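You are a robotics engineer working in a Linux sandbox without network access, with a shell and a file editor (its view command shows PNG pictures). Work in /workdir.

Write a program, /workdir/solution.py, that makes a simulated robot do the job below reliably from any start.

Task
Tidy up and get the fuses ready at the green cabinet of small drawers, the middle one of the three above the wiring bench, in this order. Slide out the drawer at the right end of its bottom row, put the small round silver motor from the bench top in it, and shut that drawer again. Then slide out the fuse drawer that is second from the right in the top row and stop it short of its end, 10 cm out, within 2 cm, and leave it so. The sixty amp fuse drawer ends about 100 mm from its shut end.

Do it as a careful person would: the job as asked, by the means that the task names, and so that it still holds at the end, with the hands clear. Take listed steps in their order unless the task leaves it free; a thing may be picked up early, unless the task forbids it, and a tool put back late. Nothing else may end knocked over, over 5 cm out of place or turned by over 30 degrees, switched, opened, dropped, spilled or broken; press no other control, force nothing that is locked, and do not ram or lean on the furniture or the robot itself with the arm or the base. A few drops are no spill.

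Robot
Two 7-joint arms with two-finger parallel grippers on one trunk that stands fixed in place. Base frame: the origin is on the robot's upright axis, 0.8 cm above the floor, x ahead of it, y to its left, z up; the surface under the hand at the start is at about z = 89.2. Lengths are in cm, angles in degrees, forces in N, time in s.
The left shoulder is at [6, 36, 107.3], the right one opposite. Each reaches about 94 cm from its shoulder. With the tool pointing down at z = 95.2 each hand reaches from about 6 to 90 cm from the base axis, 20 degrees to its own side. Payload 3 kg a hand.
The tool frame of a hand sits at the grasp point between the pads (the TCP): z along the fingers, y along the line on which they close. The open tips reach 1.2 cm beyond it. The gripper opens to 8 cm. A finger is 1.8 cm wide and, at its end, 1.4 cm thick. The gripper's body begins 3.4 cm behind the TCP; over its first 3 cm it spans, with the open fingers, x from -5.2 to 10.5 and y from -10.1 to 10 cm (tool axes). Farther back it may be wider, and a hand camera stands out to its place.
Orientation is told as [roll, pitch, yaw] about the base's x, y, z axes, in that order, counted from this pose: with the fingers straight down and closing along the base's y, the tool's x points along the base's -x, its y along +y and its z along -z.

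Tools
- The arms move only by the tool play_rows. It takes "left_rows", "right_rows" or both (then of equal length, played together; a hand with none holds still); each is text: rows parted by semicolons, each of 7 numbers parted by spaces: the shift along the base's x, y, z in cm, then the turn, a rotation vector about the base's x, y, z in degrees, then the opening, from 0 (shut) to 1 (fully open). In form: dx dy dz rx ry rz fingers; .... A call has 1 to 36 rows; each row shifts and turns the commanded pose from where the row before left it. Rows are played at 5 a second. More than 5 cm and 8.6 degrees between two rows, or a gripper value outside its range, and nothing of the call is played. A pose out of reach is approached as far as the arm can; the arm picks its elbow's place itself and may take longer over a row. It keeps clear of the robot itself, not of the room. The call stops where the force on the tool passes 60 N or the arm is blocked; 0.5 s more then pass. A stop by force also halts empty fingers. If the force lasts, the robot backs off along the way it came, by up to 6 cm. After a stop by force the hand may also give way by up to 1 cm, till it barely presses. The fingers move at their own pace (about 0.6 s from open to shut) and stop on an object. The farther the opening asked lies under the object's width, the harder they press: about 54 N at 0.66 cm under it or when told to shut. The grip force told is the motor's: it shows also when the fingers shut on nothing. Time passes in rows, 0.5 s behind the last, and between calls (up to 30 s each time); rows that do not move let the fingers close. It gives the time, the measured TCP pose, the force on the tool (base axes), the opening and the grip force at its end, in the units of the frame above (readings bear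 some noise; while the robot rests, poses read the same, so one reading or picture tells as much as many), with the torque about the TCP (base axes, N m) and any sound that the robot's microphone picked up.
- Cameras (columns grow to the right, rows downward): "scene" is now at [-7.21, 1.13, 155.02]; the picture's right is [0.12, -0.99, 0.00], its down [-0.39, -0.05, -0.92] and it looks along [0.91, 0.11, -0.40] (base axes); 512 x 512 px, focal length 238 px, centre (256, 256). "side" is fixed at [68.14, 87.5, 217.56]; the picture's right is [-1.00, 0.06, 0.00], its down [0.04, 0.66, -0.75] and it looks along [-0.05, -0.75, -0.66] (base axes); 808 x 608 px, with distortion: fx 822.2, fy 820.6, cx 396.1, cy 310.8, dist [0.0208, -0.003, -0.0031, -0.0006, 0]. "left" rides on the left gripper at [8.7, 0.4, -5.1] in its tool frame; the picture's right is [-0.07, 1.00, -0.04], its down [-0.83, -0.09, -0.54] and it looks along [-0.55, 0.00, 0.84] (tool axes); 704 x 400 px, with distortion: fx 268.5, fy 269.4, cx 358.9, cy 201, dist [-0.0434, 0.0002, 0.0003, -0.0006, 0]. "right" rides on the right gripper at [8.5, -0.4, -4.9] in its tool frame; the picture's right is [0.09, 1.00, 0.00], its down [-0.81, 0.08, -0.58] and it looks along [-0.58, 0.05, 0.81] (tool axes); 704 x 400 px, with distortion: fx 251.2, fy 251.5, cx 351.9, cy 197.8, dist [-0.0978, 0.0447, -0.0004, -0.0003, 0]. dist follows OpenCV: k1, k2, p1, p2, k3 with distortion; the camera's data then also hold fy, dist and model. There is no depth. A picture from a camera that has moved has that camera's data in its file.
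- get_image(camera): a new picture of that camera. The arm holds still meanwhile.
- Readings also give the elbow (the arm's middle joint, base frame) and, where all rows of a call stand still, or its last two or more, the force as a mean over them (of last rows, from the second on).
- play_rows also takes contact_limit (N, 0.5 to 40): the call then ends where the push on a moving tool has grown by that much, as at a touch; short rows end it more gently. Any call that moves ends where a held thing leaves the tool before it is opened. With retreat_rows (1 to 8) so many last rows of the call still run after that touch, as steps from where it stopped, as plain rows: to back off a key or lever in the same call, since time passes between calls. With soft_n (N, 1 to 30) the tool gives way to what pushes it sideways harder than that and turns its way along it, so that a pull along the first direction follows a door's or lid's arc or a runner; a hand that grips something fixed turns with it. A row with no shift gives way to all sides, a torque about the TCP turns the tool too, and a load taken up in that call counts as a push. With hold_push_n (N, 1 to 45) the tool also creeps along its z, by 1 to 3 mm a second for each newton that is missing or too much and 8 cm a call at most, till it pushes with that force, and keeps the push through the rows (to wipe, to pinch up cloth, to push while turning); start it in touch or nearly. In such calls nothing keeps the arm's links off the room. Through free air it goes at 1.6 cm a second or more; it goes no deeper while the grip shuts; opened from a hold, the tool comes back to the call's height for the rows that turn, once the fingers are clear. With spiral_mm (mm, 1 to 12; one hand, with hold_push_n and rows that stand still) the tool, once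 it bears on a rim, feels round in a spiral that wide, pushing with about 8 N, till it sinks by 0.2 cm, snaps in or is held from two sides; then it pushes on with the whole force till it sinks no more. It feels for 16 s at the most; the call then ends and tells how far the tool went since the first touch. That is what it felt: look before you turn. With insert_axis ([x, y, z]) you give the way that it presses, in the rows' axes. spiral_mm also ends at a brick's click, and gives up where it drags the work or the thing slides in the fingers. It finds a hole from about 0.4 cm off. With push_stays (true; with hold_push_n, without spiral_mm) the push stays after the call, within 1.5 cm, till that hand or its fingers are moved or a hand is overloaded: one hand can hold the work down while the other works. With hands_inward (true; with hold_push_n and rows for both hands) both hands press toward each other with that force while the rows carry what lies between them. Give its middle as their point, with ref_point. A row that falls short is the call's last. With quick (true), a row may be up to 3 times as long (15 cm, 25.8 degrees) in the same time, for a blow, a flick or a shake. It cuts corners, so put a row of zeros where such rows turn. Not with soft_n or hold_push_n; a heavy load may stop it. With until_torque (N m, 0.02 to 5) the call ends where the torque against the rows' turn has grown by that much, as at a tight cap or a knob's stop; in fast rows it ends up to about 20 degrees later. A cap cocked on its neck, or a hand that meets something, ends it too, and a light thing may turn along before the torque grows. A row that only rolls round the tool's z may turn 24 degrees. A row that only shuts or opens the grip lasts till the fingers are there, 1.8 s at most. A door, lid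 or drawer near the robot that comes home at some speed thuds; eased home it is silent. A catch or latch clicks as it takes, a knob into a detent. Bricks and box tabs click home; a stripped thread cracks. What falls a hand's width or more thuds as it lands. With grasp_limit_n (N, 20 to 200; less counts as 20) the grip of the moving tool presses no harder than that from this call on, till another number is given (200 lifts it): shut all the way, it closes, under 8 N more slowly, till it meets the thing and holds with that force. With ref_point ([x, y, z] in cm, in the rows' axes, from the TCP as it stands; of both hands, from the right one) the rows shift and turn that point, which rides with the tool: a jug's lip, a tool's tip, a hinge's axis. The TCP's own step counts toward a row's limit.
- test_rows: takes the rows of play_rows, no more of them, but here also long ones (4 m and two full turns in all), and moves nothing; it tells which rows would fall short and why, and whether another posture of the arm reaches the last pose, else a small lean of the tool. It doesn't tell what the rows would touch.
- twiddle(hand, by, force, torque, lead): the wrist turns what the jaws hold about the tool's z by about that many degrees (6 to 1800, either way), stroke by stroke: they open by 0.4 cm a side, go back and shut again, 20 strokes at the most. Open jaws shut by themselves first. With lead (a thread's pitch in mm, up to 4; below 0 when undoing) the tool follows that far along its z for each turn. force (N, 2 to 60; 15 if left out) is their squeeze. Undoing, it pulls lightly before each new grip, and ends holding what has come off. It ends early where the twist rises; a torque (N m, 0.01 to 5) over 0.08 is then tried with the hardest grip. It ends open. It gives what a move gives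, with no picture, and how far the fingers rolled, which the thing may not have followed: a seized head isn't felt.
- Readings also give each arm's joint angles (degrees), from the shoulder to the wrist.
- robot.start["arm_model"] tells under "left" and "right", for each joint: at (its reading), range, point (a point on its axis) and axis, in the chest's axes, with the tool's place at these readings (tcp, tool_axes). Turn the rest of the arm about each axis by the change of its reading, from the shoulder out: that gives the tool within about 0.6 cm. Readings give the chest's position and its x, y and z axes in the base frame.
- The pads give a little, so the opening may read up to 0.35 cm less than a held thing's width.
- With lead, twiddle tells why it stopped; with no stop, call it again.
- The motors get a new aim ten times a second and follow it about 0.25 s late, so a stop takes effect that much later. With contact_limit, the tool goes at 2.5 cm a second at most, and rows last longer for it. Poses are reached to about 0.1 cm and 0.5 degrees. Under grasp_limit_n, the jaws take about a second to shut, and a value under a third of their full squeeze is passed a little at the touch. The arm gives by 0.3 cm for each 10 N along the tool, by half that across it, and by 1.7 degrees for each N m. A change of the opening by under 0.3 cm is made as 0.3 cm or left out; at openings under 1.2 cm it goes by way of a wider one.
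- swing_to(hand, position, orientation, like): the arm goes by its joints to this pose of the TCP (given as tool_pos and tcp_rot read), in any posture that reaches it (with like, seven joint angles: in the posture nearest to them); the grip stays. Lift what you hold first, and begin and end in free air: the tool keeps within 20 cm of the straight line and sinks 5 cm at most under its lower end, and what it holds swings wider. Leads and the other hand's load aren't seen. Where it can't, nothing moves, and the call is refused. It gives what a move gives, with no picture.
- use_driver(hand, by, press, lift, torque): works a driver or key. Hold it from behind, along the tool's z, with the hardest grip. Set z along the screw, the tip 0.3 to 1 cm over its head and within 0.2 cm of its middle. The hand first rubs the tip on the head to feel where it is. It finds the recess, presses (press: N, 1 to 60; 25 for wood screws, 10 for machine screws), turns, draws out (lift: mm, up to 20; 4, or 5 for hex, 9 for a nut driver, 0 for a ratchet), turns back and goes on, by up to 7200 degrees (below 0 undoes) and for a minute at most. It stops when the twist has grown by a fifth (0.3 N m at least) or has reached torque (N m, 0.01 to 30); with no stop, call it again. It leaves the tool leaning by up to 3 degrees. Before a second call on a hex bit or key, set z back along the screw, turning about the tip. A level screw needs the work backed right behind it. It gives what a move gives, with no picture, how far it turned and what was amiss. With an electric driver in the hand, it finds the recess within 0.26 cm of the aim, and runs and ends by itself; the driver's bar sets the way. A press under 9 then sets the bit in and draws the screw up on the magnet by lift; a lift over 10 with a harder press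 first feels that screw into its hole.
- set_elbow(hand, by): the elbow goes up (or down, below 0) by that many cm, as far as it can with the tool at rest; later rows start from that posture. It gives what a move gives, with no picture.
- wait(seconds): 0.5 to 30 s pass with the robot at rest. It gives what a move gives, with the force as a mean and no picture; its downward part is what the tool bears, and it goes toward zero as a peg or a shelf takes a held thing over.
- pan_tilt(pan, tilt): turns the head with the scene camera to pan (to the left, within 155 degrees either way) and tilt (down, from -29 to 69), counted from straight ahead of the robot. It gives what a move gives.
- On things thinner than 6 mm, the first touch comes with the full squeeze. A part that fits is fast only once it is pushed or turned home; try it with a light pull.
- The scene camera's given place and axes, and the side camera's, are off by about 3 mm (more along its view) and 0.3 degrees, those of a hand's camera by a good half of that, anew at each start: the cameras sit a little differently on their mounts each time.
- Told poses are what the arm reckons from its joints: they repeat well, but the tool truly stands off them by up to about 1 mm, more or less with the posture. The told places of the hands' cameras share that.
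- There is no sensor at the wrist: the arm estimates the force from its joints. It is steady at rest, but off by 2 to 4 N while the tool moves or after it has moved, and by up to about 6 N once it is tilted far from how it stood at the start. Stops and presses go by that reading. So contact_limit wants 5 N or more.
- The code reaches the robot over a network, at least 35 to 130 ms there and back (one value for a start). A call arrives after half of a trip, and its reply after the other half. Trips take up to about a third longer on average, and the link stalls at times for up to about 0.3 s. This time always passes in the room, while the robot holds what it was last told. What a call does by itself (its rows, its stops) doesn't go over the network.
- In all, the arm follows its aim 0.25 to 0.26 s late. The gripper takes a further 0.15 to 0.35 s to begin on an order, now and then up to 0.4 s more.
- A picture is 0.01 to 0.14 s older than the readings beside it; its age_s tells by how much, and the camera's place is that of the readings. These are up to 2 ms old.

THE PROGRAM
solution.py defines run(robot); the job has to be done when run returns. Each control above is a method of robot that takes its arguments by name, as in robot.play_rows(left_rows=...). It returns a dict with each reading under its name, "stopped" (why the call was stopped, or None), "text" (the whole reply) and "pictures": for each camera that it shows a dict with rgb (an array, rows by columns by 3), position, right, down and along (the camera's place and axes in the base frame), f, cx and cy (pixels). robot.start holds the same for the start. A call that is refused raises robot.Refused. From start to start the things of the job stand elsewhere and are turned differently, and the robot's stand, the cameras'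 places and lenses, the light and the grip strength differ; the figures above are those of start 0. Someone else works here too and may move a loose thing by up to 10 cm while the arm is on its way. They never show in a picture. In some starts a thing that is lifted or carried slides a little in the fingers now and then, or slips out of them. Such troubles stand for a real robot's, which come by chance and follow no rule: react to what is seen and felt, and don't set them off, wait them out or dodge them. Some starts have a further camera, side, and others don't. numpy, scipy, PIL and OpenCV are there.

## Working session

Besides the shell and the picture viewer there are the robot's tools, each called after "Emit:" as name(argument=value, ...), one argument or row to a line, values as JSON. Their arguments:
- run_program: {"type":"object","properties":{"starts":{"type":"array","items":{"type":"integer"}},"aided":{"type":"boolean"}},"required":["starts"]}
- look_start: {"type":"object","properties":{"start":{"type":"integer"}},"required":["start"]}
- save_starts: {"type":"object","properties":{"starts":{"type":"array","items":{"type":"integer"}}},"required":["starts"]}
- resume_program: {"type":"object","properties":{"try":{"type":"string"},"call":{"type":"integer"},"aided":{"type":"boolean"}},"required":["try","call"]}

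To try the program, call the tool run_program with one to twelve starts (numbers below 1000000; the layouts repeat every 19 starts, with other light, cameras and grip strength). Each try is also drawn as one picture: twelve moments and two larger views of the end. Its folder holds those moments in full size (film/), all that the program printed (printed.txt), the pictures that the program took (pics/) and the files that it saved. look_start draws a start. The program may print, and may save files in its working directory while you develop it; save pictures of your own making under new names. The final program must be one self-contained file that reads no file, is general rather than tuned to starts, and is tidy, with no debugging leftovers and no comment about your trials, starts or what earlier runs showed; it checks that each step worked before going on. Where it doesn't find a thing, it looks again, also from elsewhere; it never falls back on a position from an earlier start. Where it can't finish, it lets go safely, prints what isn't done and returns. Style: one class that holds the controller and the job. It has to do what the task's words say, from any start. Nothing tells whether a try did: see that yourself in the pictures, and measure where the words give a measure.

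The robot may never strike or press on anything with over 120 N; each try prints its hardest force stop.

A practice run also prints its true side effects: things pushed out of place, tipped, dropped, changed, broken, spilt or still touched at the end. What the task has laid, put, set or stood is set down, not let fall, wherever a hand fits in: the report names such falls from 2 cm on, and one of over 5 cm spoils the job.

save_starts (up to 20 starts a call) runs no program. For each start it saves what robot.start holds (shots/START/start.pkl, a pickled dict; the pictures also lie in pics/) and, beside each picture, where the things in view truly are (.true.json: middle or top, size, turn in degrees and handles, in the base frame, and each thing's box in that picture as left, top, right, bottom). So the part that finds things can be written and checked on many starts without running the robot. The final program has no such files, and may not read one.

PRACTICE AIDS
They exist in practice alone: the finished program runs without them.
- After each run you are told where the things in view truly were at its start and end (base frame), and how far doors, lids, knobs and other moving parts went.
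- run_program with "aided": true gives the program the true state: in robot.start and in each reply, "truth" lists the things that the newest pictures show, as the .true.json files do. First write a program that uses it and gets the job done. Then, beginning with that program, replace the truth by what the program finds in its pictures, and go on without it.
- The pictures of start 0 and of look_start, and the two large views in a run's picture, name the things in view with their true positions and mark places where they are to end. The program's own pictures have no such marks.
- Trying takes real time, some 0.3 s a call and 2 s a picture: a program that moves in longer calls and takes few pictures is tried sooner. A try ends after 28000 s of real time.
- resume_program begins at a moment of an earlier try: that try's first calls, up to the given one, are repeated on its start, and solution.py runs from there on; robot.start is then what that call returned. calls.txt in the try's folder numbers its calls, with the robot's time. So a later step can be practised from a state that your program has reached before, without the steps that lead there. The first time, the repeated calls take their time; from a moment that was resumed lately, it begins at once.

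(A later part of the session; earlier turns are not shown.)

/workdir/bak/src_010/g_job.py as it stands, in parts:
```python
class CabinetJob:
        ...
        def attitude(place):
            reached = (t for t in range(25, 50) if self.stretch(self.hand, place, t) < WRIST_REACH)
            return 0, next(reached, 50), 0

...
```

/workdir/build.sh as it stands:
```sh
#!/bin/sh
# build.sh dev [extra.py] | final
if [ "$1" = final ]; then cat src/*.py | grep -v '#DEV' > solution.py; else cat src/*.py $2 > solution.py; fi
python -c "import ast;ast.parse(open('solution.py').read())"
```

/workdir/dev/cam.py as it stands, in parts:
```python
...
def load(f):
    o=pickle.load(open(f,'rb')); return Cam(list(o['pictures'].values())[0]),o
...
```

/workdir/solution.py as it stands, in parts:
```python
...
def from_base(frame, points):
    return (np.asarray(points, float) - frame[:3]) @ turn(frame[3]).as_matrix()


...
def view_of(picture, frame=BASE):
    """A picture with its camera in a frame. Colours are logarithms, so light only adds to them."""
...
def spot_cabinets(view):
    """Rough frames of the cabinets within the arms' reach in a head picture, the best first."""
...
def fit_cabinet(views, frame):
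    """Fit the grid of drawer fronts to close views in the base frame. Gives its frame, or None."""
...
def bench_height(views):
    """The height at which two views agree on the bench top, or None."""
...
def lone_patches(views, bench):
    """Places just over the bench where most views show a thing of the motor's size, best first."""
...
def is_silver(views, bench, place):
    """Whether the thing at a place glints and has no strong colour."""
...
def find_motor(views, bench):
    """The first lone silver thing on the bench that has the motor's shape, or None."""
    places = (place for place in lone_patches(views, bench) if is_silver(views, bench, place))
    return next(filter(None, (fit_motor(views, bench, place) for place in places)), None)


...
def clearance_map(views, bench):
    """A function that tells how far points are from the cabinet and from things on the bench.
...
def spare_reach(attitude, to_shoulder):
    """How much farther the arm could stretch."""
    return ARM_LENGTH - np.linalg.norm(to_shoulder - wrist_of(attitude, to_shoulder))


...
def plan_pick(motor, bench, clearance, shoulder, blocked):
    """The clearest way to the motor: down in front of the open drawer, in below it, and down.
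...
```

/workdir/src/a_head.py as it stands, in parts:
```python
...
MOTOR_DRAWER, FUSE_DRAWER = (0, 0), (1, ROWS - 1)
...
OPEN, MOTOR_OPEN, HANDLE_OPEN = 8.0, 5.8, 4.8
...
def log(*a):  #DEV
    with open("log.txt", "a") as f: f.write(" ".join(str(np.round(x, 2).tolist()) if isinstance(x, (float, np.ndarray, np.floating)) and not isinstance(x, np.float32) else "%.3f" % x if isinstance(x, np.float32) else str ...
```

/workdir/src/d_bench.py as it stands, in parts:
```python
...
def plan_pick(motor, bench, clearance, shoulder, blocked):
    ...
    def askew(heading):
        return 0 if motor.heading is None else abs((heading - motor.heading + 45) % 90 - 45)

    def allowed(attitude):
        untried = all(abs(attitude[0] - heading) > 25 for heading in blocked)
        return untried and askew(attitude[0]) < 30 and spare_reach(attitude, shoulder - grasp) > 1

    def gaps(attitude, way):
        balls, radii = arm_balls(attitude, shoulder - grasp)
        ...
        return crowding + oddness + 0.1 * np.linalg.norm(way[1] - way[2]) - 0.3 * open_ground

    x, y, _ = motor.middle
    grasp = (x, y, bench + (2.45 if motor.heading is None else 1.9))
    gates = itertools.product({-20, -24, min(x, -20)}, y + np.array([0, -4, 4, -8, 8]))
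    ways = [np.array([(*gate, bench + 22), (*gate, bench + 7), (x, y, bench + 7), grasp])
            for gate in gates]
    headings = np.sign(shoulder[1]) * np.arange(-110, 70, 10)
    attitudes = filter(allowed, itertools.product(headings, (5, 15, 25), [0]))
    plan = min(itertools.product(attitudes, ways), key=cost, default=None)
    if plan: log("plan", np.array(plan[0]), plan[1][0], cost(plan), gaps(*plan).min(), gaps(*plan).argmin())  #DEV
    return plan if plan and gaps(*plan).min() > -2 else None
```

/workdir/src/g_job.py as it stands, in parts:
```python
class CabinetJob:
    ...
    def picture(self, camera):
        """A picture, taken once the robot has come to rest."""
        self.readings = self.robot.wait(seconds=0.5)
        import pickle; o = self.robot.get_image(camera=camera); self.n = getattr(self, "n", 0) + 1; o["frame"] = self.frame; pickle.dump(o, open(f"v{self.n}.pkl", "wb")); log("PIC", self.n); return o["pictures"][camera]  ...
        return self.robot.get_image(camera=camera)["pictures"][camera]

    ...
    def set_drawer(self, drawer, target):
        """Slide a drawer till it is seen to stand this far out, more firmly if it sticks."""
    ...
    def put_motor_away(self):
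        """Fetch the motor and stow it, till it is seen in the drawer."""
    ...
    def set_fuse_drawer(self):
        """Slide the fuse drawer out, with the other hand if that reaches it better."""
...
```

```bash
cd /workdir && cat st.py; grep -n "DEV" src/*.py | grep -v g_job | cut -c1-220; for f in runs/*/log.txt; do if grep -q -E "left the tool|DROP" $f; then echo "== $f"; grep -E "left the tool|DROP|^motor|^fit|^plan" $f | cut -c1-130; fi; done | head -150
```

```text
import sys,glob,re
import numpy as np,json
TRUE={}
for s in range(19):
    for f in glob.glob(f'/workdir/shots/{s}/**/*.true.json',recursive=True):
        t=json.load(open(f)); t=t['things'] if isinstance(t,dict) else t
        for a in t:
            if a['name']=='small motor drawer':
                ax=np.array(a['axis']); TRUE[s]=np.append(np.array(a['handles'][0])-ax*a['now'],np.degrees(np.arctan2(-ax[1],-ax[0])))
for run in sorted(glob.glob(f'/workdir/runs/{sys.argv[1]}_*'),key=lambda s:int(re.findall(r'start(\d+)',s)[0])):
    L=open(run+'/log.txt').read().splitlines()
    g=lambda k:[l[len(k)+1:] for l in L if l.startswith(k+' ')]
    e=[eval(re.search(r' e (\[.*?\])',l)[1]) for l in L if l.startswith(('play','swing'))]
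    Q=np.array([eval(re.search(r' q (\[.*?\])',l)[1]) for l in L if l.startswith('play')]); sw=[int(x) for x in (Q[:,0].min(),Q[:,2].min(),Q[:,2].max(),Q[:,5].min())]; fr=np.array(eval(g('fit')[-1].split(' ',2)[2]))-TRUE[int(run.split('start')[1])%19]
    stops=[re.sub(r'stopped in row \d+ \(\w+ hand\): ','',l[l.rindex(']')+2:])[4:22]+re.search(r'\[.*?\]',l)[0].replace(' ','') for l in L if l.startswith('play') and len(l)-l.rindex(']')>4]
    F=max(np.linalg.norm(eval(re.search(r' F (\[.*?\])',l)[1])) for l in L if l.startswith('play'))
    print(run.split('start')[1],fr.round(1).tolist(),'grn %.3f'%min(eval(g('green')[-1])),'emin',min(x[2] for x in e),'sw',sw,'F%.0f'%F,'out',[' '.join(o.split()[2:]) for o in g('out')],'patch',[p.split()[0] for p in g('patch')],'pose',[(p.split()[0]+'/'+p.split('] ')[1].split()[0]) for p in g('poses')],'plan',[p.replace('.0,',',').replace(', ',',') for p in g('plan')],'still',g('still'),'add',g('added'),stops)
src/a_head.py:42:def log(*a):  #DEV
src/a_head.py:43:    with open("log.txt", "a") as f: f.write(" ".join(str(np.round(x, 2).tolist()) if isinstance(x, (float, np.ndarray, np.floating)) and not isinstance(x, np.float32) else "%.3f" % x if isinstance(x, np.
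src/c_cabinet.py:31:            log("spot", score, frame)  #DEV
src/c_cabinet.py:69:    log("fit", len(edges), np.mean(abs(fit.fun) < 0.2), frame)  #DEV
src/c_cabinet.py:85:    log("green", np.array([[g - r, g - b] for r, g, b in tints]).ravel())  #DEV
src/c_cabinet.py:99:    log("out", drawer, best, agreement(best))  #DEV
src/c_cabinet.py:118:    log("clutter", np.array([clutter(d) for d in np.arange(2.8, 8, 0.5)]) * 100)  #DEV
src/c_cabinet.py:126:    log("added", share * 100)  #DEV
src/d_bench.py:51:        log("patch", scores.max(), place)  #DEV
src/d_bench.py:68:    log("silver", glint, tint)  #DEV
src/d_bench.py:126:    log("poses", standing, upright, lying, level)  #DEV
src/d_bench.py:147:    log("still", score, shift)  #DEV
src/d_bench.py:233:    if plan: log("plan", np.array(plan[0]), plan[1][0], cost(plan), gaps(*plan).min(), gaps(*plan).argmin())  #DEV
== runs/004_start7/log.txt
 right t60.6 [-17.12   4.25 -32.1 ] [-6.34019175 15.          0.        ] err 0.13 F [-0.1, 1.5, 0.6] w 0.0 22.6 q [-4, 23, 35, 10
== runs/005_start9/log.txt
 left t66.4 [-22.22   0.51  -0.4 ] [-5.7678889 30.         0.       ] err 8.42 F [-0.4, 1.7, 2.3] w 0.0 31.6 q [70, -9, -35, 101, 
== runs/012_start13/log.txt
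fit 148 0.99 [80.89, -3.85, 130.69, -5.55]
plan [10.0, 15.0, 0.0] [-20.0, 3.72, -18.35] -3.88 2.69 2
DROP
== runs/012_start14/log.txt
fit 156 0.95 [80.68, -8.7, 130.0, -1.83]
plan [20.0, 15.0, 0.0] [-20.0, 0.29, -18.4] -3.17 2.35 2
plan [-10.0, 5.0, 0.0] [-20.0, 2.16, -18.35] 7.1 1.16 2
DROP
plan [-0.0, 15.0, 0.0] [-20.0, 6.72, -18.35] -1.76 3.05 15
plan [-0.0, 15.0, 0.0] [-20.0, 6.72, -18.35] -1.77 3.05 15
plan [-0.0, 15.0, 0.0] [-20.0, 6.74, -18.35] -1.75 3.05 15
plan [-0.0, 15.0, 0.0] [-20.0, 6.72, -18.35] -1.77 3.05 15
plan [-0.0, 15.0, 0.0] [-20.0, 6.71, -18.4] -1.76 3.05 15
plan [-0.0, 15.0, 0.0] [-20.0, 6.73, -18.35] -1.76 3.05 15
== runs/012_start16/log.txt
fit 153 0.99 [81.56, 3.82, 129.5, 4.54]
plan [0.0, 15.0, 0.0] [-20.0, 4.81, -18.3] -3.63 2.7 2
play l 131.8 [-21.96, 4.82, -2.01] (0, 25, 0) err 0.04 F [0.7, 1.0, -0.7] w 0.0 q [-26, -6, 55, 100, -8, 63, 37] e [9, 30, 139] st
DROP
plan [0.0, 15.0, 0.0] [-20.0, 5.32, -18.2] -3.17 3.0 2
play l 200.3 [-6.61, 5.4, -33.64]  err 0.46 F [0.4, 0.5, -1.9] w 0.0 q [-9, 41, 41, 89, -42, 50, 50] e [32, 34, 126] stopped in ro
plan [0.0, 15.0, 0.0] [-20.0, 5.32, -18.25] -3.17 3.0 2
DROP
plan [0.0, 5.0, 0.0] [-21.23, 5.04, -18.25] -1.25 2.44 2
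== runs/012_start17/log.txt
fit 150 0.97 [75.24, -7.64, 130.01, -3.3]
plan [20.0, 15.0, 0.0] [-20.0, 3.21, -18.2] -3.63 2.87 2
DROP
plan [-0.0, 15.0, 0.0] [-20.0, 4.48, -18.2] -2.18 3.05 15
== runs/013_start13/log.txt
fit 149 0.99 [80.91, -3.84, 130.69, -5.53]
plan [10.0, 15.0, 0.0] [-20.0, 3.71, -18.25] 0.94 2.29 2
DROP [-21.99, 3.61, -4.07]
plan [-0.0, 5.0, 0.0] [-24.99, 4.88, -18.3] 26.7 0.96 11
DROP [-24.96, 4.88, -4.01]
plan [10.0, 15.0, 0.0] [-24.28, 4.95, -18.3] 3.77 2.12 11
play r 232.7 [-24.29, 4.97, -18.35]  err 0.06 F [0.0, -0.2, -0.7] w 0.0 q [17, 9, 23, 103, -15, 56, 43] e [16, -29, 137] stopped i
plan [10.0, 15.0, 0.0] [-25.44, 4.85, -18.3] 0.69 2.41 11
== runs/013_start14/log.txt
fit 156 0.97 [80.68, -8.69, 129.99, -1.83]
plan [-60.0, 15.0, 0.0] [-20.0, 0.37, -18.35] 2.25 3.15 2
plan [-60.0, 15.0, 0.0] [-24.3, 0.2, -18.35] 1.96 2.46 11
DROP [-24.39, 0.2, -3.98]
plan [80.0, 5.0, 0.0] [-24.96, -1.49, -18.35] 71.42 -0.89 11
DROP [-24.96, -1.48, -3.99]
plan [-20.0, 15.0, 0.0] [-25.02, -1.61, -18.4] 311.13 -2.95 2
plan [20.0, 5.0, 0.0] [-25.01, -1.58, -18.35] 546.36 -4.09 2
== runs/013_start15/log.txt
fit 155 0.99 [80.3, -7.71, 129.44, -5.9]
plan [10.0, 15.0, 0.0] [-20.0, 3.87, -18.6] 0.89 2.31 2
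DROP [-22.07, 3.76, -3.97]
plan [-60.0, 15.0, 0.0] [-23.61, 4.35, -18.6] 1.8 2.91 11
play r 176.8 [-23.72, 4.34, -7.29] (0, 15, 0) err 3.29 F [-0.2, -0.9, 1.7] w 0.0 q [20, 3, 18, 95, -12, 71, 46] e [14, -30, 138] s
plan [-0.0, 25.0, 0.0] [-20.0, 23.99, -18.6] 9.37 1.3 12
plan [-0.0, 25.0, 0.0] [-20.0, 24.0, -18.6] 8.96 1.3 12
plan [-0.0, 25.0, 0.0] [-20.0, 23.93, -18.65] 9.22 1.31 12
plan [30.0, 25.0, 0.0] [-20.0, 23.95, -18.65] 29.04 1.39 12
== runs/014_start18/log.txt
fit 156 1.0 [78.9, -13.51, 129.71, -5.72]
DROP? width 2.2
plan [-0.0, 15.0, 0.0] [-20.0, 4.78, -18.3] 0.32 2.79 2
DROP? width 2.27
DROP? width 0.0
DROP [-19.99, 5.02, -4.57]
plan [-60.0, 15.0, 0.0] [-20.0, -1.03, -18.35] 4.3 1.69 2
DROP? width 2.27
DROP? width 0.0
DROP [-19.93, 5.03, -4.48]
plan [-50.0, 15.0, 0.0] [-22.02, 3.02, -18.35] 2.69 2.74 11
DROP? width 2.8
DROP? width 2.2
== runs/014_start9/log.txt
fit 155 0.99 [80.04, 5.55, 130.51, -5.99]
DROP? width 2.18
plan [0.0, 15.0, 0.0] [-20.0, 4.6, -17.85] 0.51 2.42 2
DROP? width 2.55
DROP? width 0.0
DROP [-19.99, 5.06, -4.42]
plan [0.0, 15.0, 0.0] [-20.37, 4.81, -17.85] 0.52 2.23 2
DROP? width 2.58
play l 169.8 [-22.01, 4.78, -8.98] (0, 15, 0) err 4.98 F [0.5, 1.0, -0.4] w 0.0 q [33, -6, -7, 109, -6, 63, 21] e [10, 34, 139] st
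plan [-30.0, 25.0, 0.0] [-22.72, -3.58, -17.8] 668.27 -3.93 2
plan [0.0, 25.0, 0.0] [-22.72, -3.58, -17.8] 932.5 -4.17 3
== runs/015_start12/log.txt
fit 154 0.98 [73.15, 2.06, 130.12, 2.03]
plan [30.0, 15.0, 0.0] [-20.0, 3.17, -18.0] -1.81 2.8 12
plan [-50.0, 15.0, 0.0] [-21.0, 2.0, -18.0] -0.99 2.35 3
plan [-60.0, 15.0, 0.0] [-21.0, 1.5, -18.0] -0.82 3.13 3
plan [-60.0, 15.0, 0.0] [-21.0, 5.0, -18.0] -0.75 2.63 3
plan [-70.0, 15.0, 0.0] [-21.0, 4.5, -18.0] -0.5 3.5 3
plan [-70.0, 15.0, 0.0] [-21.0, 4.0, -18.0] -0.5 3.0 3
plan [-70.0, 15.0, 0.0] [-21.0, 3.5, -18.0] -0.38 2.5 3
plan [-80.0, 15.0, 0.0] [-21.0, 3.0, -18.0] -0.19 2.81 13
plan [-80.0, 15.0, 0.0] [-21.0, 2.5, -18.0] 0.13 2.38 13
plan [-80.0, 15.0, 0.0] [-21.0, 2.0, -18.0] 1.37 1.96 13
plan [-80.0, 25.0, 0.0] [-21.0, 1.5, -18.0] 3.35 2.46 13
plan [-80.0, 25.0, 0.0] [-21.0, 5.0, -18.0] 4.56 2.03 13
plan [-90.0, 25.0, 0.0] [-21.0, 4.5, -18.0] 6.59 1.55 13
plan [-90.0, 25.0, 0.0] [-21.0, 4.0, -18.0] 10.7 1.17 13
plan [-100.0, 25.0, 0.0] [-21.0, 3.5, -18.0] 18.72 0.75 13
plan [-100.0, 25.0, 0.0] [-21.0, 3.0, -18.0] 33.21 0.45 13
plan [-100.0, 25.0, 0.0] [-21.0, 2.5, -18.0] 61.35 0.13 13
plan [-100.0, 25.0, 0.0] [-21.0, 2.0, -18.0] 110.98 -0.24 13
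plan [-100.0, 25.0, 0.0] [-24.0, 1.5, -18.0] 196.54 -0.57 13
DROP target -21 -6.5
plan [-100.0, 25.0, 0.0] [-20.76, 3.2, -18.0] 59.48 0.52 1
DROP [-7.55, -0.05, 7.71]
== runs/015_start14/log.txt
fit 156 0.97 [80.66, -8.69, 130.01, -1.84]
plan [-60.0, 15.0, 0.0] [-20.0, 4.35, -18.4] -0.6 3.12 3
plan [-40.0, 15.0, 0.0] [-20.0, 2.0, -18.4] -1.22 2.34 3
plan [-50.0, 15.0, 0.0] [-20.0, 1.5, -18.4] -1.05 2.92 3
plan [-50.0, 15.0, 0.0] [-20.0, 5.0, -18.4] -0.81 2.43 3
plan [-60.0, 15.0, 0.0] [-20.0, 4.5, -18.4] -0.7 3.25 3
plan [-60.0, 15.0, 0.0] [-20.0, 4.0, -18.4] -0.69 2.77 3
plan [-60.0, 15.0, 0.0] [-20.0, 3.5, -18.4] -0.33 2.28 3
plan [-60.0, 15.0, 0.0] [-20.0, 3.0, -18.4] 1.05 1.8 3
plan [-60.0, 25.0, 0.0] [-20.0, 2.5, -18.4] 3.13 2.06 3
plan [-60.0, 25.0, 0.0] [-20.0, 2.0, -18.4] 5.29 1.58 3
plan [-60.0, 25.0, 0.0] [-20.0, 1.5, -18.4] 10.2 1.1 3
plan [-60.0, 25.0, 0.0] [-20.0, 1.0, -18.4] 19.41 0.63 3
plan [-60.0, 25.0, 0.0] [-20.0, 4.5, -18.4] 34.87 0.17 3
plan [-60.0, 25.0, 0.0] [-20.0, 4.0, -18.4] 59.59 -0.28 3
plan [80.0, 5.0, 0.0] [-24.0, -0.5, -18.4] 64.78 -0.65 12
DROP target -17 -4.5
plan [70.0, 5.0, 0.0] [-24.0, 3.15, -18.35] 142.37 -1.56 12
== runs/015_start4/log.txt
fit 158 0.97 [81.89, -3.36, 130.52, 1.35]
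plan [10.0, 15.0, 0.0] [-20.0, 5.68, -18.8] -1.99 2.67 3
play r 106.4 [-20.1, 5.72, -33.59]  err 14.79 F [0.1, 0.9, -0.4] w 0.0 q [12, 23, 24, 107, -24, 39, 40] e [24, -28, 133] stopped i
plan [-0.0, 15.0, 0.0] [-20.0, 5.73, -18.8] -2.85 2.54 12
plan [20.0, 15.0, 0.0] [-20.0, 2.0, -18.8] -1.27 2.22 17
plan [-50.0, 15.0, 0.0] [-20.0, 1.5, -18.8] -1.05 2.83 3
plan [-50.0, 15.0, 0.0] [-20.0, 5.0, -18.8] -0.72 2.35 3
plan [-60.0, 15.0, 0.0] [-20.0, 4.5, -18.8] -0.7 3.1 3
plan [-60.0, 15.0, 0.0] [-20.0, 4.0, -18.8] -0.65 2.62 3
plan [-60.0, 15.0, 0.0] [-20.0, 3.5, -18.8] -0.05 2.13 3
plan [-60.0, 15.0, 0.0] [-20.0, 3.0, -18.8] 1.91 1.63 3
plan [-60.0, 25.0, 0.0] [-20.0, 2.5, -18.8] 3.59 1.91 3
plan [-60.0, 25.0, 0.0] [-20.0, 2.0, -18.8] 6.5 1.41 3
plan [-60.0, 25.0, 0.0] [-20.0, 1.5, -18.8] 12.83 0.91 3
plan [-60.0, 25.0, 0.0] [-20.0, 1.0, -18.8] 24.33 0.41 3
plan [90.0, 5.0, 0.0] [-24.0, 4.5, -18.8] 42.13 0.03 12
plan [80.0, 5.0, 0.0] [-24.0, 4.0, -18.8] 50.93 -0.48 12
DROP target -17 -4.0
```

```bash
cd /workdir; cat > tv15.py <<'E'
import json,sys,glob,pickle,numpy as np
from PIL import Image
import importlib.util
spec=importlib.util.spec_from_file_location('s',sys.argv[1] if len(sys.argv)>1 else 'solution.py'); S=importlib.util.module_from_spec(spec); spec.loader.exec_module(S)
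def pic(run,n):
    f=glob.glob(f'{run}/pics/{n}*.png')[0]; d=json.load(open(f[:-4]+'.json')); d['rgb']=np.array(Image.open(f).convert('RGB')); return d
run='runs/016_start2008'
print({k:v for k,v in pic(run,'107').items() if k!='rgb'})
head=pic(run,'006'); rough=S.spot_cabinets(S.view_of(head))[0]
frame=S.fit_cabinet([S.view_of(pic(run,n)) for n in('015','019')],rough); print(frame)
for ns in (('107','110','114','117'),('121','124','127','131')):
    views=[S.view_of(pic(run,n),frame) for n in ns]
    bench=S.bench_height(views[2:]); print('bench',bench)
    print([ (p.round(1).tolist(),S.is_silver(views,bench,p)) for p in S.lone_patches(views,bench)])
    m=S.find_motor(views,bench); print(m)
print('true',S.from_base(frame,[82.4,8.9,91.6]))
cl=S.clearance_map(views+[S.view_of(head,frame)],bench)
for hand,sh in (('right',[6,-36,107.3]),('left',[6,36,107.3])):
    sh=S.from_base(frame,sh); g=np.array([*m.middle[:2],bench+1.9])
    for t in (15,25,30,45):
        print(hand,t,[(h,round(float(S.spare_reach((h,t,0),sh-g)),1)) for h in range(-40,70,20)])
    print(S.plan_pick(m,bench,cl,sh,[]))
E
python tv15.py; for f in runs/01[0-5]*/log.txt; do if grep -q -E "left the tool|DROP" $f; then echo "$f $(grep -E "^poses" $f | python -c "
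import sys,re
for l in sys.stdin:
    v=re.findall(r'-?\d+\.?\d*',l); v=list(map(float,v)); print(('S(%d,%d)'%(v[1],v[2]) if v[0]>v[5] else 'L(%d,%d)'%(v[6],v[7])),end=' ')
")"; fi; done
```

```text
{'position': [40.41, -13.79, 128.63], 'right': [0.1267, 0.9915, 0.0311], 'down': [0.8811, -0.1269, 0.4556], 'along': [0.4557, -0.0303, -0.8896], 'f': 258.9, 'cx': 332.9, 'cy': 198.1, 'fy': 259.4, 'dist': [-0.0745, 0.0174, -0.0009, -0.002, 0], 'model': 'radial', 'age_s': 0.05}
[ 81.0242569   -3.85829511 130.46078768  -5.67113725]
bench -40.15
[]
None
bench -40.15
[([-46.6, 33.6, -37.4], np.False_), ([-1.0, 12.8, -37.4], np.True_), ([-29.6, -36.9, -37.4], np.False_), ([-15.6, 49.9, -37.4], np.False_)]
namespace(middle=array([ -0.3306183 ,  12.42186509, -38.84025274]), radius=np.float64(1.3980496110488314), heading=np.float64(33.10950723444827))
true [  0.10825419  12.83179817 -38.86078768]
right 15 [(-40, -6.4), (-20, -4.7), (0, -3.4), (20, -2.6), (40, -2.4), (60, -2.9)]
right 25 [(-40, -5.8), (-20, -3.1), (0, -1.0), (20, 0.2), (40, 0.5), (60, -0.2)]
right 30 [(-40, -5.6), (-20, -2.3), (0, 0.0), (20, 1.4), (40, 1.7), (60, 1.0)]
right 45 [(-40, -5.1), (-20, -0.6), (0, 2.5), (20, 4.0), (40, 4.3), (60, 3.6)]
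None
left 15 [(-40, 4.4), (-20, 4.8), (0, 4.7), (20, 4.0), (40, 2.7), (60, 1.0)]
left 25 [(-40, 7.0), (-20, 7.7), (0, 7.5), (20, 6.4), (40, 4.4), (60, 1.7)]
left 30 [(-40, 8.1), (-20, 9.0), (0, 8.8), (20, 7.5), (40, 5.2), (60, 2.0)]
left 45 [(-40, 10.7), (-20, 11.5), (0, 11.3), (20, 9.9), (40, 6.9), (60, 2.5)]
((np.float64(60.0), 25, 0), array([[-20.        ,  12.42186509, -18.15      ],
       [-20.        ,  12.42186509, -33.15      ],
       [ -0.3306183 ,  12.42186509, -33.15      ],
       [ -0.3306183 ,  12.42186509, -38.25      ]]))
runs/012_start13/log.txt S(-17,3) S(-17,3) S(-17,3) S(-13,-42) 
runs/012_start14/log.txt S(-15,0) S(-15,0) S(-15,0) S(-9,-5) L(7,2) L(7,2) L(7,2) L(7,2) L(7,2) L(7,2) 
runs/012_start16/log.txt S(-11,4) S(-11,4) S(-11,4) S(-6,5) S(-6,5) L(-21,5) 
runs/012_start17/log.txt S(-17,3) S(-17,3) S(-17,3) L(1,4) 
runs/013_start13/log.txt S(-17,3) L(-24,4) L(-24,4) S(-25,4) 
runs/013_start14/log.txt S(-15,0) S(-24,0) L(-24,-1) L(-25,-1) L(-25,-1) L(-25,-1) 
runs/013_start15/log.txt S(-17,3) S(-23,4) L(-13,23) L(-13,24) L(-13,23) L(-13,23) 
runs/014_start18/log.txt S(-16,4) S(-17,-1) L(-22,3) 
runs/014_start9/log.txt S(-16,4) S(-20,4) L(-22,-3) L(-22,-3) L(-22,-3) 
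runs/015_start12/log.txt S(-17,3) L(-20,-4) 
runs/015_start14/log.txt S(-15,0) S(-17,-4) 
runs/015_start4/log.txt S(-14,1) S(-19,5) S(-24,0) 
```

```bash
cd /workdir && cp -r src bak/src_016 && python - <<'E'
p='src/d_bench.py'; s=open(p).read()
a='''        untried = all(abs(attitude[0] - heading) > 25 for heading in blocked)
        return untried and askew(attitude[0]) < 30 and spare_reach(attitude, shoulder - grasp) > 1
'''
b='''        untried = all(abs(attitude[0] - heading) > 25 for heading in blocked)
        in_reach = spare_reach(attitude, shoulder - grasp) > 0.2
        return untried and in_reach and askew(attitude[0]) < 30
'''
assert a in s; s=s.replace(a,b)
a='(5, 15, 25), [0]'; assert a in s; s=s.replace(a,'(5, 15, 25, 30), [0]')
open(p,'w').write(s)
E
./build.sh dev && python tv15.py | tail -14; tail -2 log.txt; rm -f log.txt
cat > dev/hook_resume.py <<'E'

class Res(CabinetJob):
    def __init__(self,robot):
        self.robot=robot; self.readings=robot.start; self.shoulders={'left':np.array([6,36,107.3]),'right':np.array([6,-36,107.3])}
        self.frame=np.array([81.024,-3.858,130.461,-5.671]); self.hand='right'; self.opening=OPEN; self.pick_plan=None
        import json; from PIL import Image
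        f='/workdir/runs/016_start2008/pics/006_scene'
        try:
            d=json.load(open(f+'.json')); d['rgb']=np.array(Image.open(f+'.png').convert('RGB')); self.head_picture=d
        except Exception as e:
            log('nofile',repr(e)); self.head_picture=self.picture('scene')
def run(robot):
    j=Res(robot); j.put_motor_away(); j.set_drawer(MOTOR_DRAWER,0); j.set_fuse_drawer()
E
./build.sh dev dev/hook_resume.py
```

```text
right 30 [(-40, -5.6), (-20, -2.3), (0, 0.0), (20, 1.4), (40, 1.7), (60, 1.0)]
right 45 [(-40, -5.1), (-20, -0.6), (0, 2.5), (20, 4.0), (40, 4.3), (60, 3.6)]
((np.float64(60.0), 30, 0), array([[-24.        ,  16.42186509, -18.15      ],
       [-24.        ,  16.42186509, -33.15      ],
       [ -0.3306183 ,  12.42186509, -33.15      ],
       [ -0.3306183 ,  12.42186509, -38.25      ]]))
left 15 [(-40, 4.4), (-20, 4.8), (0, 4.7), (20, 4.0), (40, 2.7), (60, 1.0)]
left 25 [(-40, 7.0), (-20, 7.7), (0, 7.5), (20, 6.4), (40, 4.4), (60, 1.7)]
left 30 [(-40, 8.1), (-20, 9.0), (0, 8.8), (20, 7.5), (40, 5.2), (60, 2.0)]
left 45 [(-40, 10.7), (-20, 11.5), (0, 11.3), (20, 9.9), (40, 6.9), (60, 2.5)]
((np.float64(60.0), 30, 0), array([[-20.        ,  12.42186509, -18.15      ],
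       [-20.        ,  12.42186509, -33.15      ],
       [ -0.3306183 ,  12.42186509, -33.15      ],
       [ -0.3306183 ,  12.42186509, -38.25      ]]))
plan [60.0, 30.0, 0.0] [-24.0, 16.42, -18.15] 80.94 -0.22 19
plan [60.0, 30.0, 0.0] [-20.0, 12.42, -18.15] 31.64 1.36 11
```

Emit:
resume_program(
  try="016_start2008",
  call=74,
  aided=true,
)

```text
start 2008: the program ran to its end; ended at 328 s after 108 calls; force stops 0; side effects: none; picture: runs/017_start2008/film.png
truly, at the start (base frame, cm): small motor drawer middle [86.9, -4.5, 130.7], slid to 2.56 (shut 0.0, open 13.3); small motor middle [64.4, 1.5, 91.9], turned -102.0 degrees; small motor drawer compartment top [88.1, -4.6, 129.1], turned -96.0 degrees; sixty amp fuse drawer middle [90.4, 4.7, 149.3], slid to 0.0 (shut 0.0, open 13.3); iron end cap drawer middle [86.5, -35.5, 130.7], slid to 0.0 (shut 0.0, open 13.3); tap washer drawer middle [85.6, -45.0, 130.7], slid to 0.0 (shut 0.0, open 13.3); plastic coupling drawer middle [86.5, -35.5, 136.9], slid to 0.0 (shut 0.0, open 13.3); plastic end cap drawer middle [85.6, -45.0, 136.9], slid to 0.0 (shut 0.0, open 13.3); brass tee drawer middle [86.5, -35.5, 143.1], slid to 0.0 (shut 0.0, open 13.3); brass coupling drawer middle [85.6, -45.0, 143.1], slid to 0.0 (shut 0.0, open 13.3); thread tape drawer middle [84.6, -54.5, 130.7], slid to 0.0 (shut 0.0, open 13.3); iron elbow drawer middle [84.6, -54.5, 136.9], slid to 0.0 (shut 0.0, open 13.3); copper elbow drawer middle [86.5, -35.5, 149.3], slid to 0.0 (shut 0.0, open 13.3); copper tee drawer middle [85.6, -45.0, 149.3], slid to -0.0 (shut 0.0, open 13.3); brass end cap drawer middle [84.6, -54.5, 143.1], slid to 0.0 (shut 0.0, open 13.3); copper lug drawer middle [93.1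, 33.1, 130.7], slid to 0.0 (shut 0.0, open 13.3)
truly, at the end (base frame, cm): small motor drawer middle [89.5, -4.8, 130.7], slid to 0.0 (shut 0.0, open 13.3); small motor middle [88.0, -4.3, 130.4], turned -96.0 degrees; small motor drawer compartment top [90.7, -4.9, 129.1], turned -96.0 degrees; sixty amp fuse drawer middle [80.7, 5.7, 149.3], slid to 9.76 (shut 0.0, open 13.3); sixty amp fuse middle [82.6, 4.9, 148.1], turned 110.0 degrees; relay middle [85.9, -1.9, 142.8], turned 83.0 degrees; capacitor middle [88.0, 6.1, 143.3], turned 109.0 degrees; yellow wire nut drawer middle [89.5, -4.8, 149.3], slid to 0.0 (shut 0.0, open 13.3); capacitor drawer middle [90.4, 4.7, 143.1], slid to 0.0 (shut 0.0, open 13.3); relay drawer middle [89.5, -4.8, 143.1], slid to 0.0 (shut 0.0, open 13.3); relay middle [90.7, -5.1, 142.8], turned 51.0 degrees; water jug middle [30.5, -45.5, 97.8], turned -156.0 degrees; ferrite ring drawer middle [90.4, 4.7, 136.9], slid to 0.0 (shut 0.0, open 13.3); dial knob drawer middle [89.5, -4.8, 136.9], slid to 0.0 (shut 0.0, open 13.3); forty amp fuse drawer middle [91.3, 14.2, 149.3], slid to 0.0 (shut 0.0, open 13.3); dial knob middle [90.0, -2.3, 136.2], turned 40.0 degrees
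truly, parts that move: small motor drawer slides from 0 (shut) to 133 (open) mm: 25.6 at the start, -0 to 130.1 on the way, 0 at the end; sixty amp fuse drawer slides from 0 (shut) to 133 (open) mm: 0 at the start, 0 to 97.6 on the way, 97.6 at the end; iron end cap drawer slides from 0 (shut) to 133 (open) mm: 0 at the start, 0 to 0 on the way, 0 at the end; tap washer drawer slides from 0 (shut) to 133 (open) mm: 0 at the start, 0 to 0 on the way, 0 at the end; plastic coupling drawer slides from 0 (shut) to 133 (open) mm: 0 at the start, 0 to 0 on the way, 0 at the end; plastic end cap drawer slides from 0 (shut) to 133 (open) mm: 0 at the start, 0 to 0 on the way, 0 at the end; brass tee drawer slides from 0 (shut) to 133 (open) mm: 0 at the start, 0 to 0 on the way, 0 at the end; brass coupling drawer slides from 0 (shut) to 133 (open) mm: 0 at the start, 0 to 0 on the way, 0 at the end
The motor is put away, and the fuse drawer stands 10.0 cm out.
```

```bash
cd /workdir && ./build.sh final && grep -v -E "^PIC|^silver|^patch" runs/017_start2008/log.txt | cut -c1-210 | sed -n 1,60p
```

```text
play r 127.8 [-22.08, 0.12, 8.03] (0, 65, 180) err 0.15 F [-1.5, -1.6, -2.6] w 8.01 q [28, -7, 11, 102, -58, 47, -107] e [8, -32, 139] 
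play r 129.8 [-12.02, -0.04, 8.11]  err 0.12 F [-2.9, 0.5, -1.2] w 8.01 q [25, 5, 8, 87, -56, 43, -114] e [15, -30, 137] 
play r 132.6 [-21.99, -0.04, 7.98]  err 0.11 F [0.0, 0.1, -1.6] w 8.01 q [27, -8, 11, 102, -58, 47, -107] e [8, -32, 139] 
play r 133.4 [-22.05, -0.04, 8.07]  err 0.1 F [-0.9, 0.7, -1.8] w 8.01 q [27, -8, 11, 102, -58, 47, -108] e [8, -32, 139] 
play r 136.1 [-23.97, 8.04, 7.98] (0, 100, 180) err 0.06 F [-4.7, -0.2, -3.2] w 8.01 q [29, 0, 21, 103, -110, 60, -68] e [11, -29, 138] 
play r 140.0 [-23.96, 7.98, 7.95] (0, 80, -70) err 0.07 F [-4.3, -0.6, -2.7] w 8.01 q [28, 0, 21, 97, -83, 54, 22] e [11, -29, 138] 
play r 143.2 [-23.99, 7.95, 7.98] (0, 30, 0) err 0.06 F [-3.1, -1.7, -0.2] w 8.01 q [28, 18, 24, 56, -31, 88, 52] e [19, -24, 134] 
play r 145.6 [-31.97, -13.99, -8.07] (0, -10, 0) err 0.08 F [-1.1, -1.6, 1.5] w 8.01 q [10, -11, 12, 106, 7, 92, 28] e [7, -33, 139] 
play r 149.4 [-32.0, 16.04, -8.0] (0, -10, 0) err 0.04 F [-1.6, -0.9, 1.3] w 8.01 q [35, 39, 23, 39, -5, 108, 58] e [24, -18, 127] 
play r 152.7 [-26.03, 14.03, -17.94] (0, -10, 0) err 0.07 F [-0.2, -0.2, 1.1] w 8.01 q [28, 36, 21, 58, -4, 92, 52] e [26, -21, 128] 
play r 155.8 [-26.1, -5.98, -18.03] (0, -10, 0) err 0.11 F [-2.0, 0.0, 2.1] w 8.01 q [11, 6, 18, 101, 3, 80, 34] e [16, -31, 137] 
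bench -40.25
play r 160.9 [-39.98, -11.03, -3.98] (0, -10, 0) err 0.04 F [-1.5, -0.3, 0.7] w 8.01 q [12, -19, 17, 108, 10, 98, 34] e [2, -34, 139] 
play r 164.9 [-39.98, 19.04, -3.91] (0, -10, 0) err 0.1 F [-1.3, 0.2, 1.9] w 8.01 q [42, 40, 29, 31, -10, 115, 67] e [22, -15, 126] 
play r 167.7 [-33.99, 17.02, -13.98] (0, -10, 0) err 0.03 F [-1.2, -0.3, 0.6] w 8.01 q [28, 31, 29, 63, -6, 93, 60] e [23, -21, 130] 
play r 170.8 [-33.97, -3.0, -14.01] (0, -10, 0) err 0.03 F [-0.7, -1.8, -0.6] w 8.01 q [10, -2, 24, 106, 7, 83, 39] e [11, -31, 139] 
bench -40.15
poses 0.82 [-0.46, 12.87, -39.08, 1.46] 0.91 [-0.24, 12.45, -38.8, 1.4, 36.68]
plan [60.0, 30.0, 0.0] [-24.0, 16.45, -18.15] 92.07 -0.22 19
play r 178.2 [-23.95, 16.41, -18.19] (np.float64(60.0), 30, 0) err 0.07 F [-2.9, 0.2, 0.7] w 5.81 q [13, 20, 33, 98, -8, 35, -6] e [21, -27, 134] 
play r 184.8 [-23.98, 16.38, -33.17]  err 0.08 F [-1.8, -0.3, -0.9] w 5.81 q [18, 30, 26, 105, -16, 17, -1] e [26, -25, 130] 
play r 195.1 [-0.25, 12.5, -33.21]  err 0.08 F [-2.1, 0.7, 0.9] w 5.81 q [16, 64, 27, 45, -12, 46, -25] e [35, -23, 114] 
still 0.93 [0.03, -0.43]
play r 200.5 [-0.18, 11.94, -38.31]  err 0.11 F [-2.2, 0.1, 0.3] w 5.81 q [15, 67, 26, 48, -12, 41, -26] e [35, -23, 112] 
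play r 202.2 [-0.2, 11.95, -38.3]  err 0.02 F [-2.2, 0.2, 0.3] w 2.62 q [15, 67, 26, 48, -12, 41, -26] e [35, -23, 112] 
play r 203.7 [-0.21, 12.51, -33.13]  err 0.07 F [-1.1, -0.1, -3.3] w 2.62 q [16, 64, 26, 44, -12, 46, -25] e [35, -23, 114] 
play r 207.7 [-23.98, 16.44, -33.16]  err 0.03 F [-0.9, -1.2, 0.1] w 2.62 q [18, 30, 26, 105, -16, 18, -1] e [26, -25, 130] 
play r 210.6 [-24.02, 16.4, -18.19]  err 0.07 F [-2.1, -0.8, 1.8] w 2.62 q [13, 20, 33, 98, -8, 35, -6] e [21, -27, 134] 
clutter [5.25, 6.52, 10.9, 15.98, 19.29, 23.74, 60.15, 85.65, 96.62, 107.01, 116.32]
play r 213.0 [-24.06, 16.56, -18.2] (0, 30, 0) err 0.13 F [-0.1, 0.0, -0.3] w 2.62 q [38, 23, 12, 85, -35, 58, 70] e [20, -22, 133] 
play r 214.8 [-23.9, 16.4, -4.0] (0, 30, 0) err 0.11 F [-1.6, -1.0, -2.2] w 2.59 q [40, 24, 13, 63, -31, 76, 60] e [20, -21, 132] 
play r 216.5 [-24.05, 16.49, 7.84] (0, 44, 0) err 0.08 F [-1.7, -1.6, -2.4] w 2.59 q [47, 28, 10, 46, -42, 82, 57] e [19, -18, 131] 
play r 219.1 [-7.69, 0.05, 7.9] (0, 40, 0) err 0.14 F [-1.5, -0.2, 0.0] w 2.59 q [26, 27, 8, 47, -28, 73, 38] e [24, -25, 131] 
play r 222.6 [-7.55, 0.04, 2.58] (0, 31, 0) err 0.07 F [-2.8, -0.8, -0.8] w 2.59 q [25, 29, 9, 47, -23, 78, 37] e [26, -25, 130] 
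play r 225.2 [-7.52, 0.02, 1.6]  err 2.1 F [-1.7, -2.6, 1.5] w 2.59 q [24, 27, 9, 52, -23, 75, 38] e [25, -25, 131] stopped in row 10 (right hand): the force on the tool changed by as much as was asked; the com
play r 226.4 [-7.51, -0.08, 1.62]  err 0.11 F [-2.9, -4.4, 1.5] w 3.25 q [24, 27, 9, 52, -23, 75, 38] e [25, -25, 131] 
play r 228.5 [-7.57, 0.09, 7.7] (0, 40, 0) err 0.14 F [-3.1, -1.8, -1.6] w 3.29 q [27, 27, 7, 46, -28, 74, 38] e [25, -25, 131] 
play r 230.9 [-22.02, 0.12, 7.73]  err 0.05 F [-1.0, -1.5, 0.4] w 3.29 q [29, 0, 10, 85, -29, 67, 50] e [12, -30, 138] 
play r 231.7 [-22.01, 0.12, 7.73]  err 0.01 F [-1.1, -1.8, 0.4] w 3.29 q [29, 0, 10, 85, -29, 67, 50] e [12, -30, 138] 
play r 233.1 [-23.96, 8.16, 7.99] (0, 30, 0) err 0.17 F [-1.6, -0.4, -1.5] w 3.29 q [36, 18, 14, 56, -28, 87, 51] e [18, -24, 134] 
play r 236.4 [-23.97, 7.91, 7.99] (0, 80, -70) err 0.1 F [-1.8, -1.5, -3.8] w 3.29 q [37, 0, 11, 97, -83, 54, 21] e [11, -29, 139] 
play r 240.4 [-23.94, 8.12, 7.99] (0, 100, 180) err 0.13 F [-1.3, 0.6, -2.3] w 3.29 q [37, 0, 12, 103, -109, 60, -68] e [11, -29, 138] 
play r 242.0 [-22.07, 0.06, 8.02] (0, 65, 180) err 0.09 F [-1.7, -0.7, -1.9] w 8.01 q [34, -7, 5, 102, -59, 47, -107] e [8, -33, 139] 
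play r 244.0 [-12.07, -0.07, 8.0]  err 0.1 F [-0.3, -1.4, -2.4] w 8.01 q [30, 5, 2, 87, -56, 43, -113] e [15, -29, 137] 
play r 246.7 [-21.92, -0.1, 8.0]  err 0.08 F [-1.9, -0.6, -1.1] w 8.01 q [33, -7, 6, 102, -59, 48, -107] e [8, -33, 139] 
added 18.05
play r 248.4 [-22.08, 4.12, 0.12] (0, 100, 180) err 0.18 F [-1.0, -2.3, -3.0] w 8.01 q [32, -1, 13, 114, -116, 60, -56] e [10, -30, 139] 
play r 250.9 [-22.05, -4.01, -0.1] (0, 100, 180) err 0.11 F [-1.8, -0.3, -3.5] w 8.01 q [29, -12, 9, 125, -121, 53, -51] e [6, -34, 139] 
out (0, 0) 13.04 0.99
play r 254.2 [-17.96, -0.09, 0.01] (0, 90, 180) err 0.12 F [-1.0, 1.5, -3.4] w 4.79 q [28, -3, 9, 112, -109, 46, -62] e [10, -31, 139] 
play r 257.6 [-13.04, 0.03, -0.0]  err 0.03 F [-4.0, -0.7, -2.1] w 4.79 q [27, 3, 7, 104, -110, 43, -63] e [14, -30, 138] 
play r 259.3 [-12.96, -0.11, -0.02]  err 0.17 F [-2.4, -5.9, -0.9] w 2.2 q [26, 3, 7, 104, -110, 43, -63] e [14, -30, 138] 
play r 263.2 [-0.97, -0.12, -0.02]  err 0.05 F [-2.9, -5.7, -3.2] w 2.2 q [22, 22, 4, 80, -109, 35, -68] e [23, -27, 133] 
play r 266.8 [-0.11, -0.12, -0.0]  err 0.8 F [-6.2, -4.9, -4.8] w 2.2 q [22, 23, 4, 77, -109, 34, -69] e [24, -27, 133] stopped in row 15 (right hand): the force on the tool changed by as much as was asked; the
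play r 268.4 [-0.11, -0.12, -0.0]  err 0.0 F [-2.5, -1.6, -4.9] w 4.79 q [22, 23, 4, 78, -109, 34, -69] e [24, -27, 133] 
play r 269.7 [-5.09, 0.01, -0.06]  err 0.14 F [-3.6, 0.2, -3.2] w 4.79 q [24, 15, 5, 89, -111, 38, -65] e [20, -28, 135] 
play r 271.3 [-21.95, 4.08, -0.02] (0, 100, 180) err 0.09 F [-1.4, 0.6, -3.0] w 7.98 q [33, -1, 12, 114, -116, 60, -56] e [11, -30, 139] 
play r 273.8 [-22.01, -4.07, -0.1] (0, 100, 180) err 0.12 F [-1.2, 0.8, -3.4] w 7.98 q [30, -12, 8, 125, -121, 54, -50] e [6, -34, 139] 
out (0, 0) 0.16 0.99
play r 276.1 [-22.06, -4.0, -0.0]  err 0.01 F [-0.5, 1.3, -2.1] w 7.98 q [30, -12, 8, 125, -121, 54, -51] e [6, -34, 139] 
```

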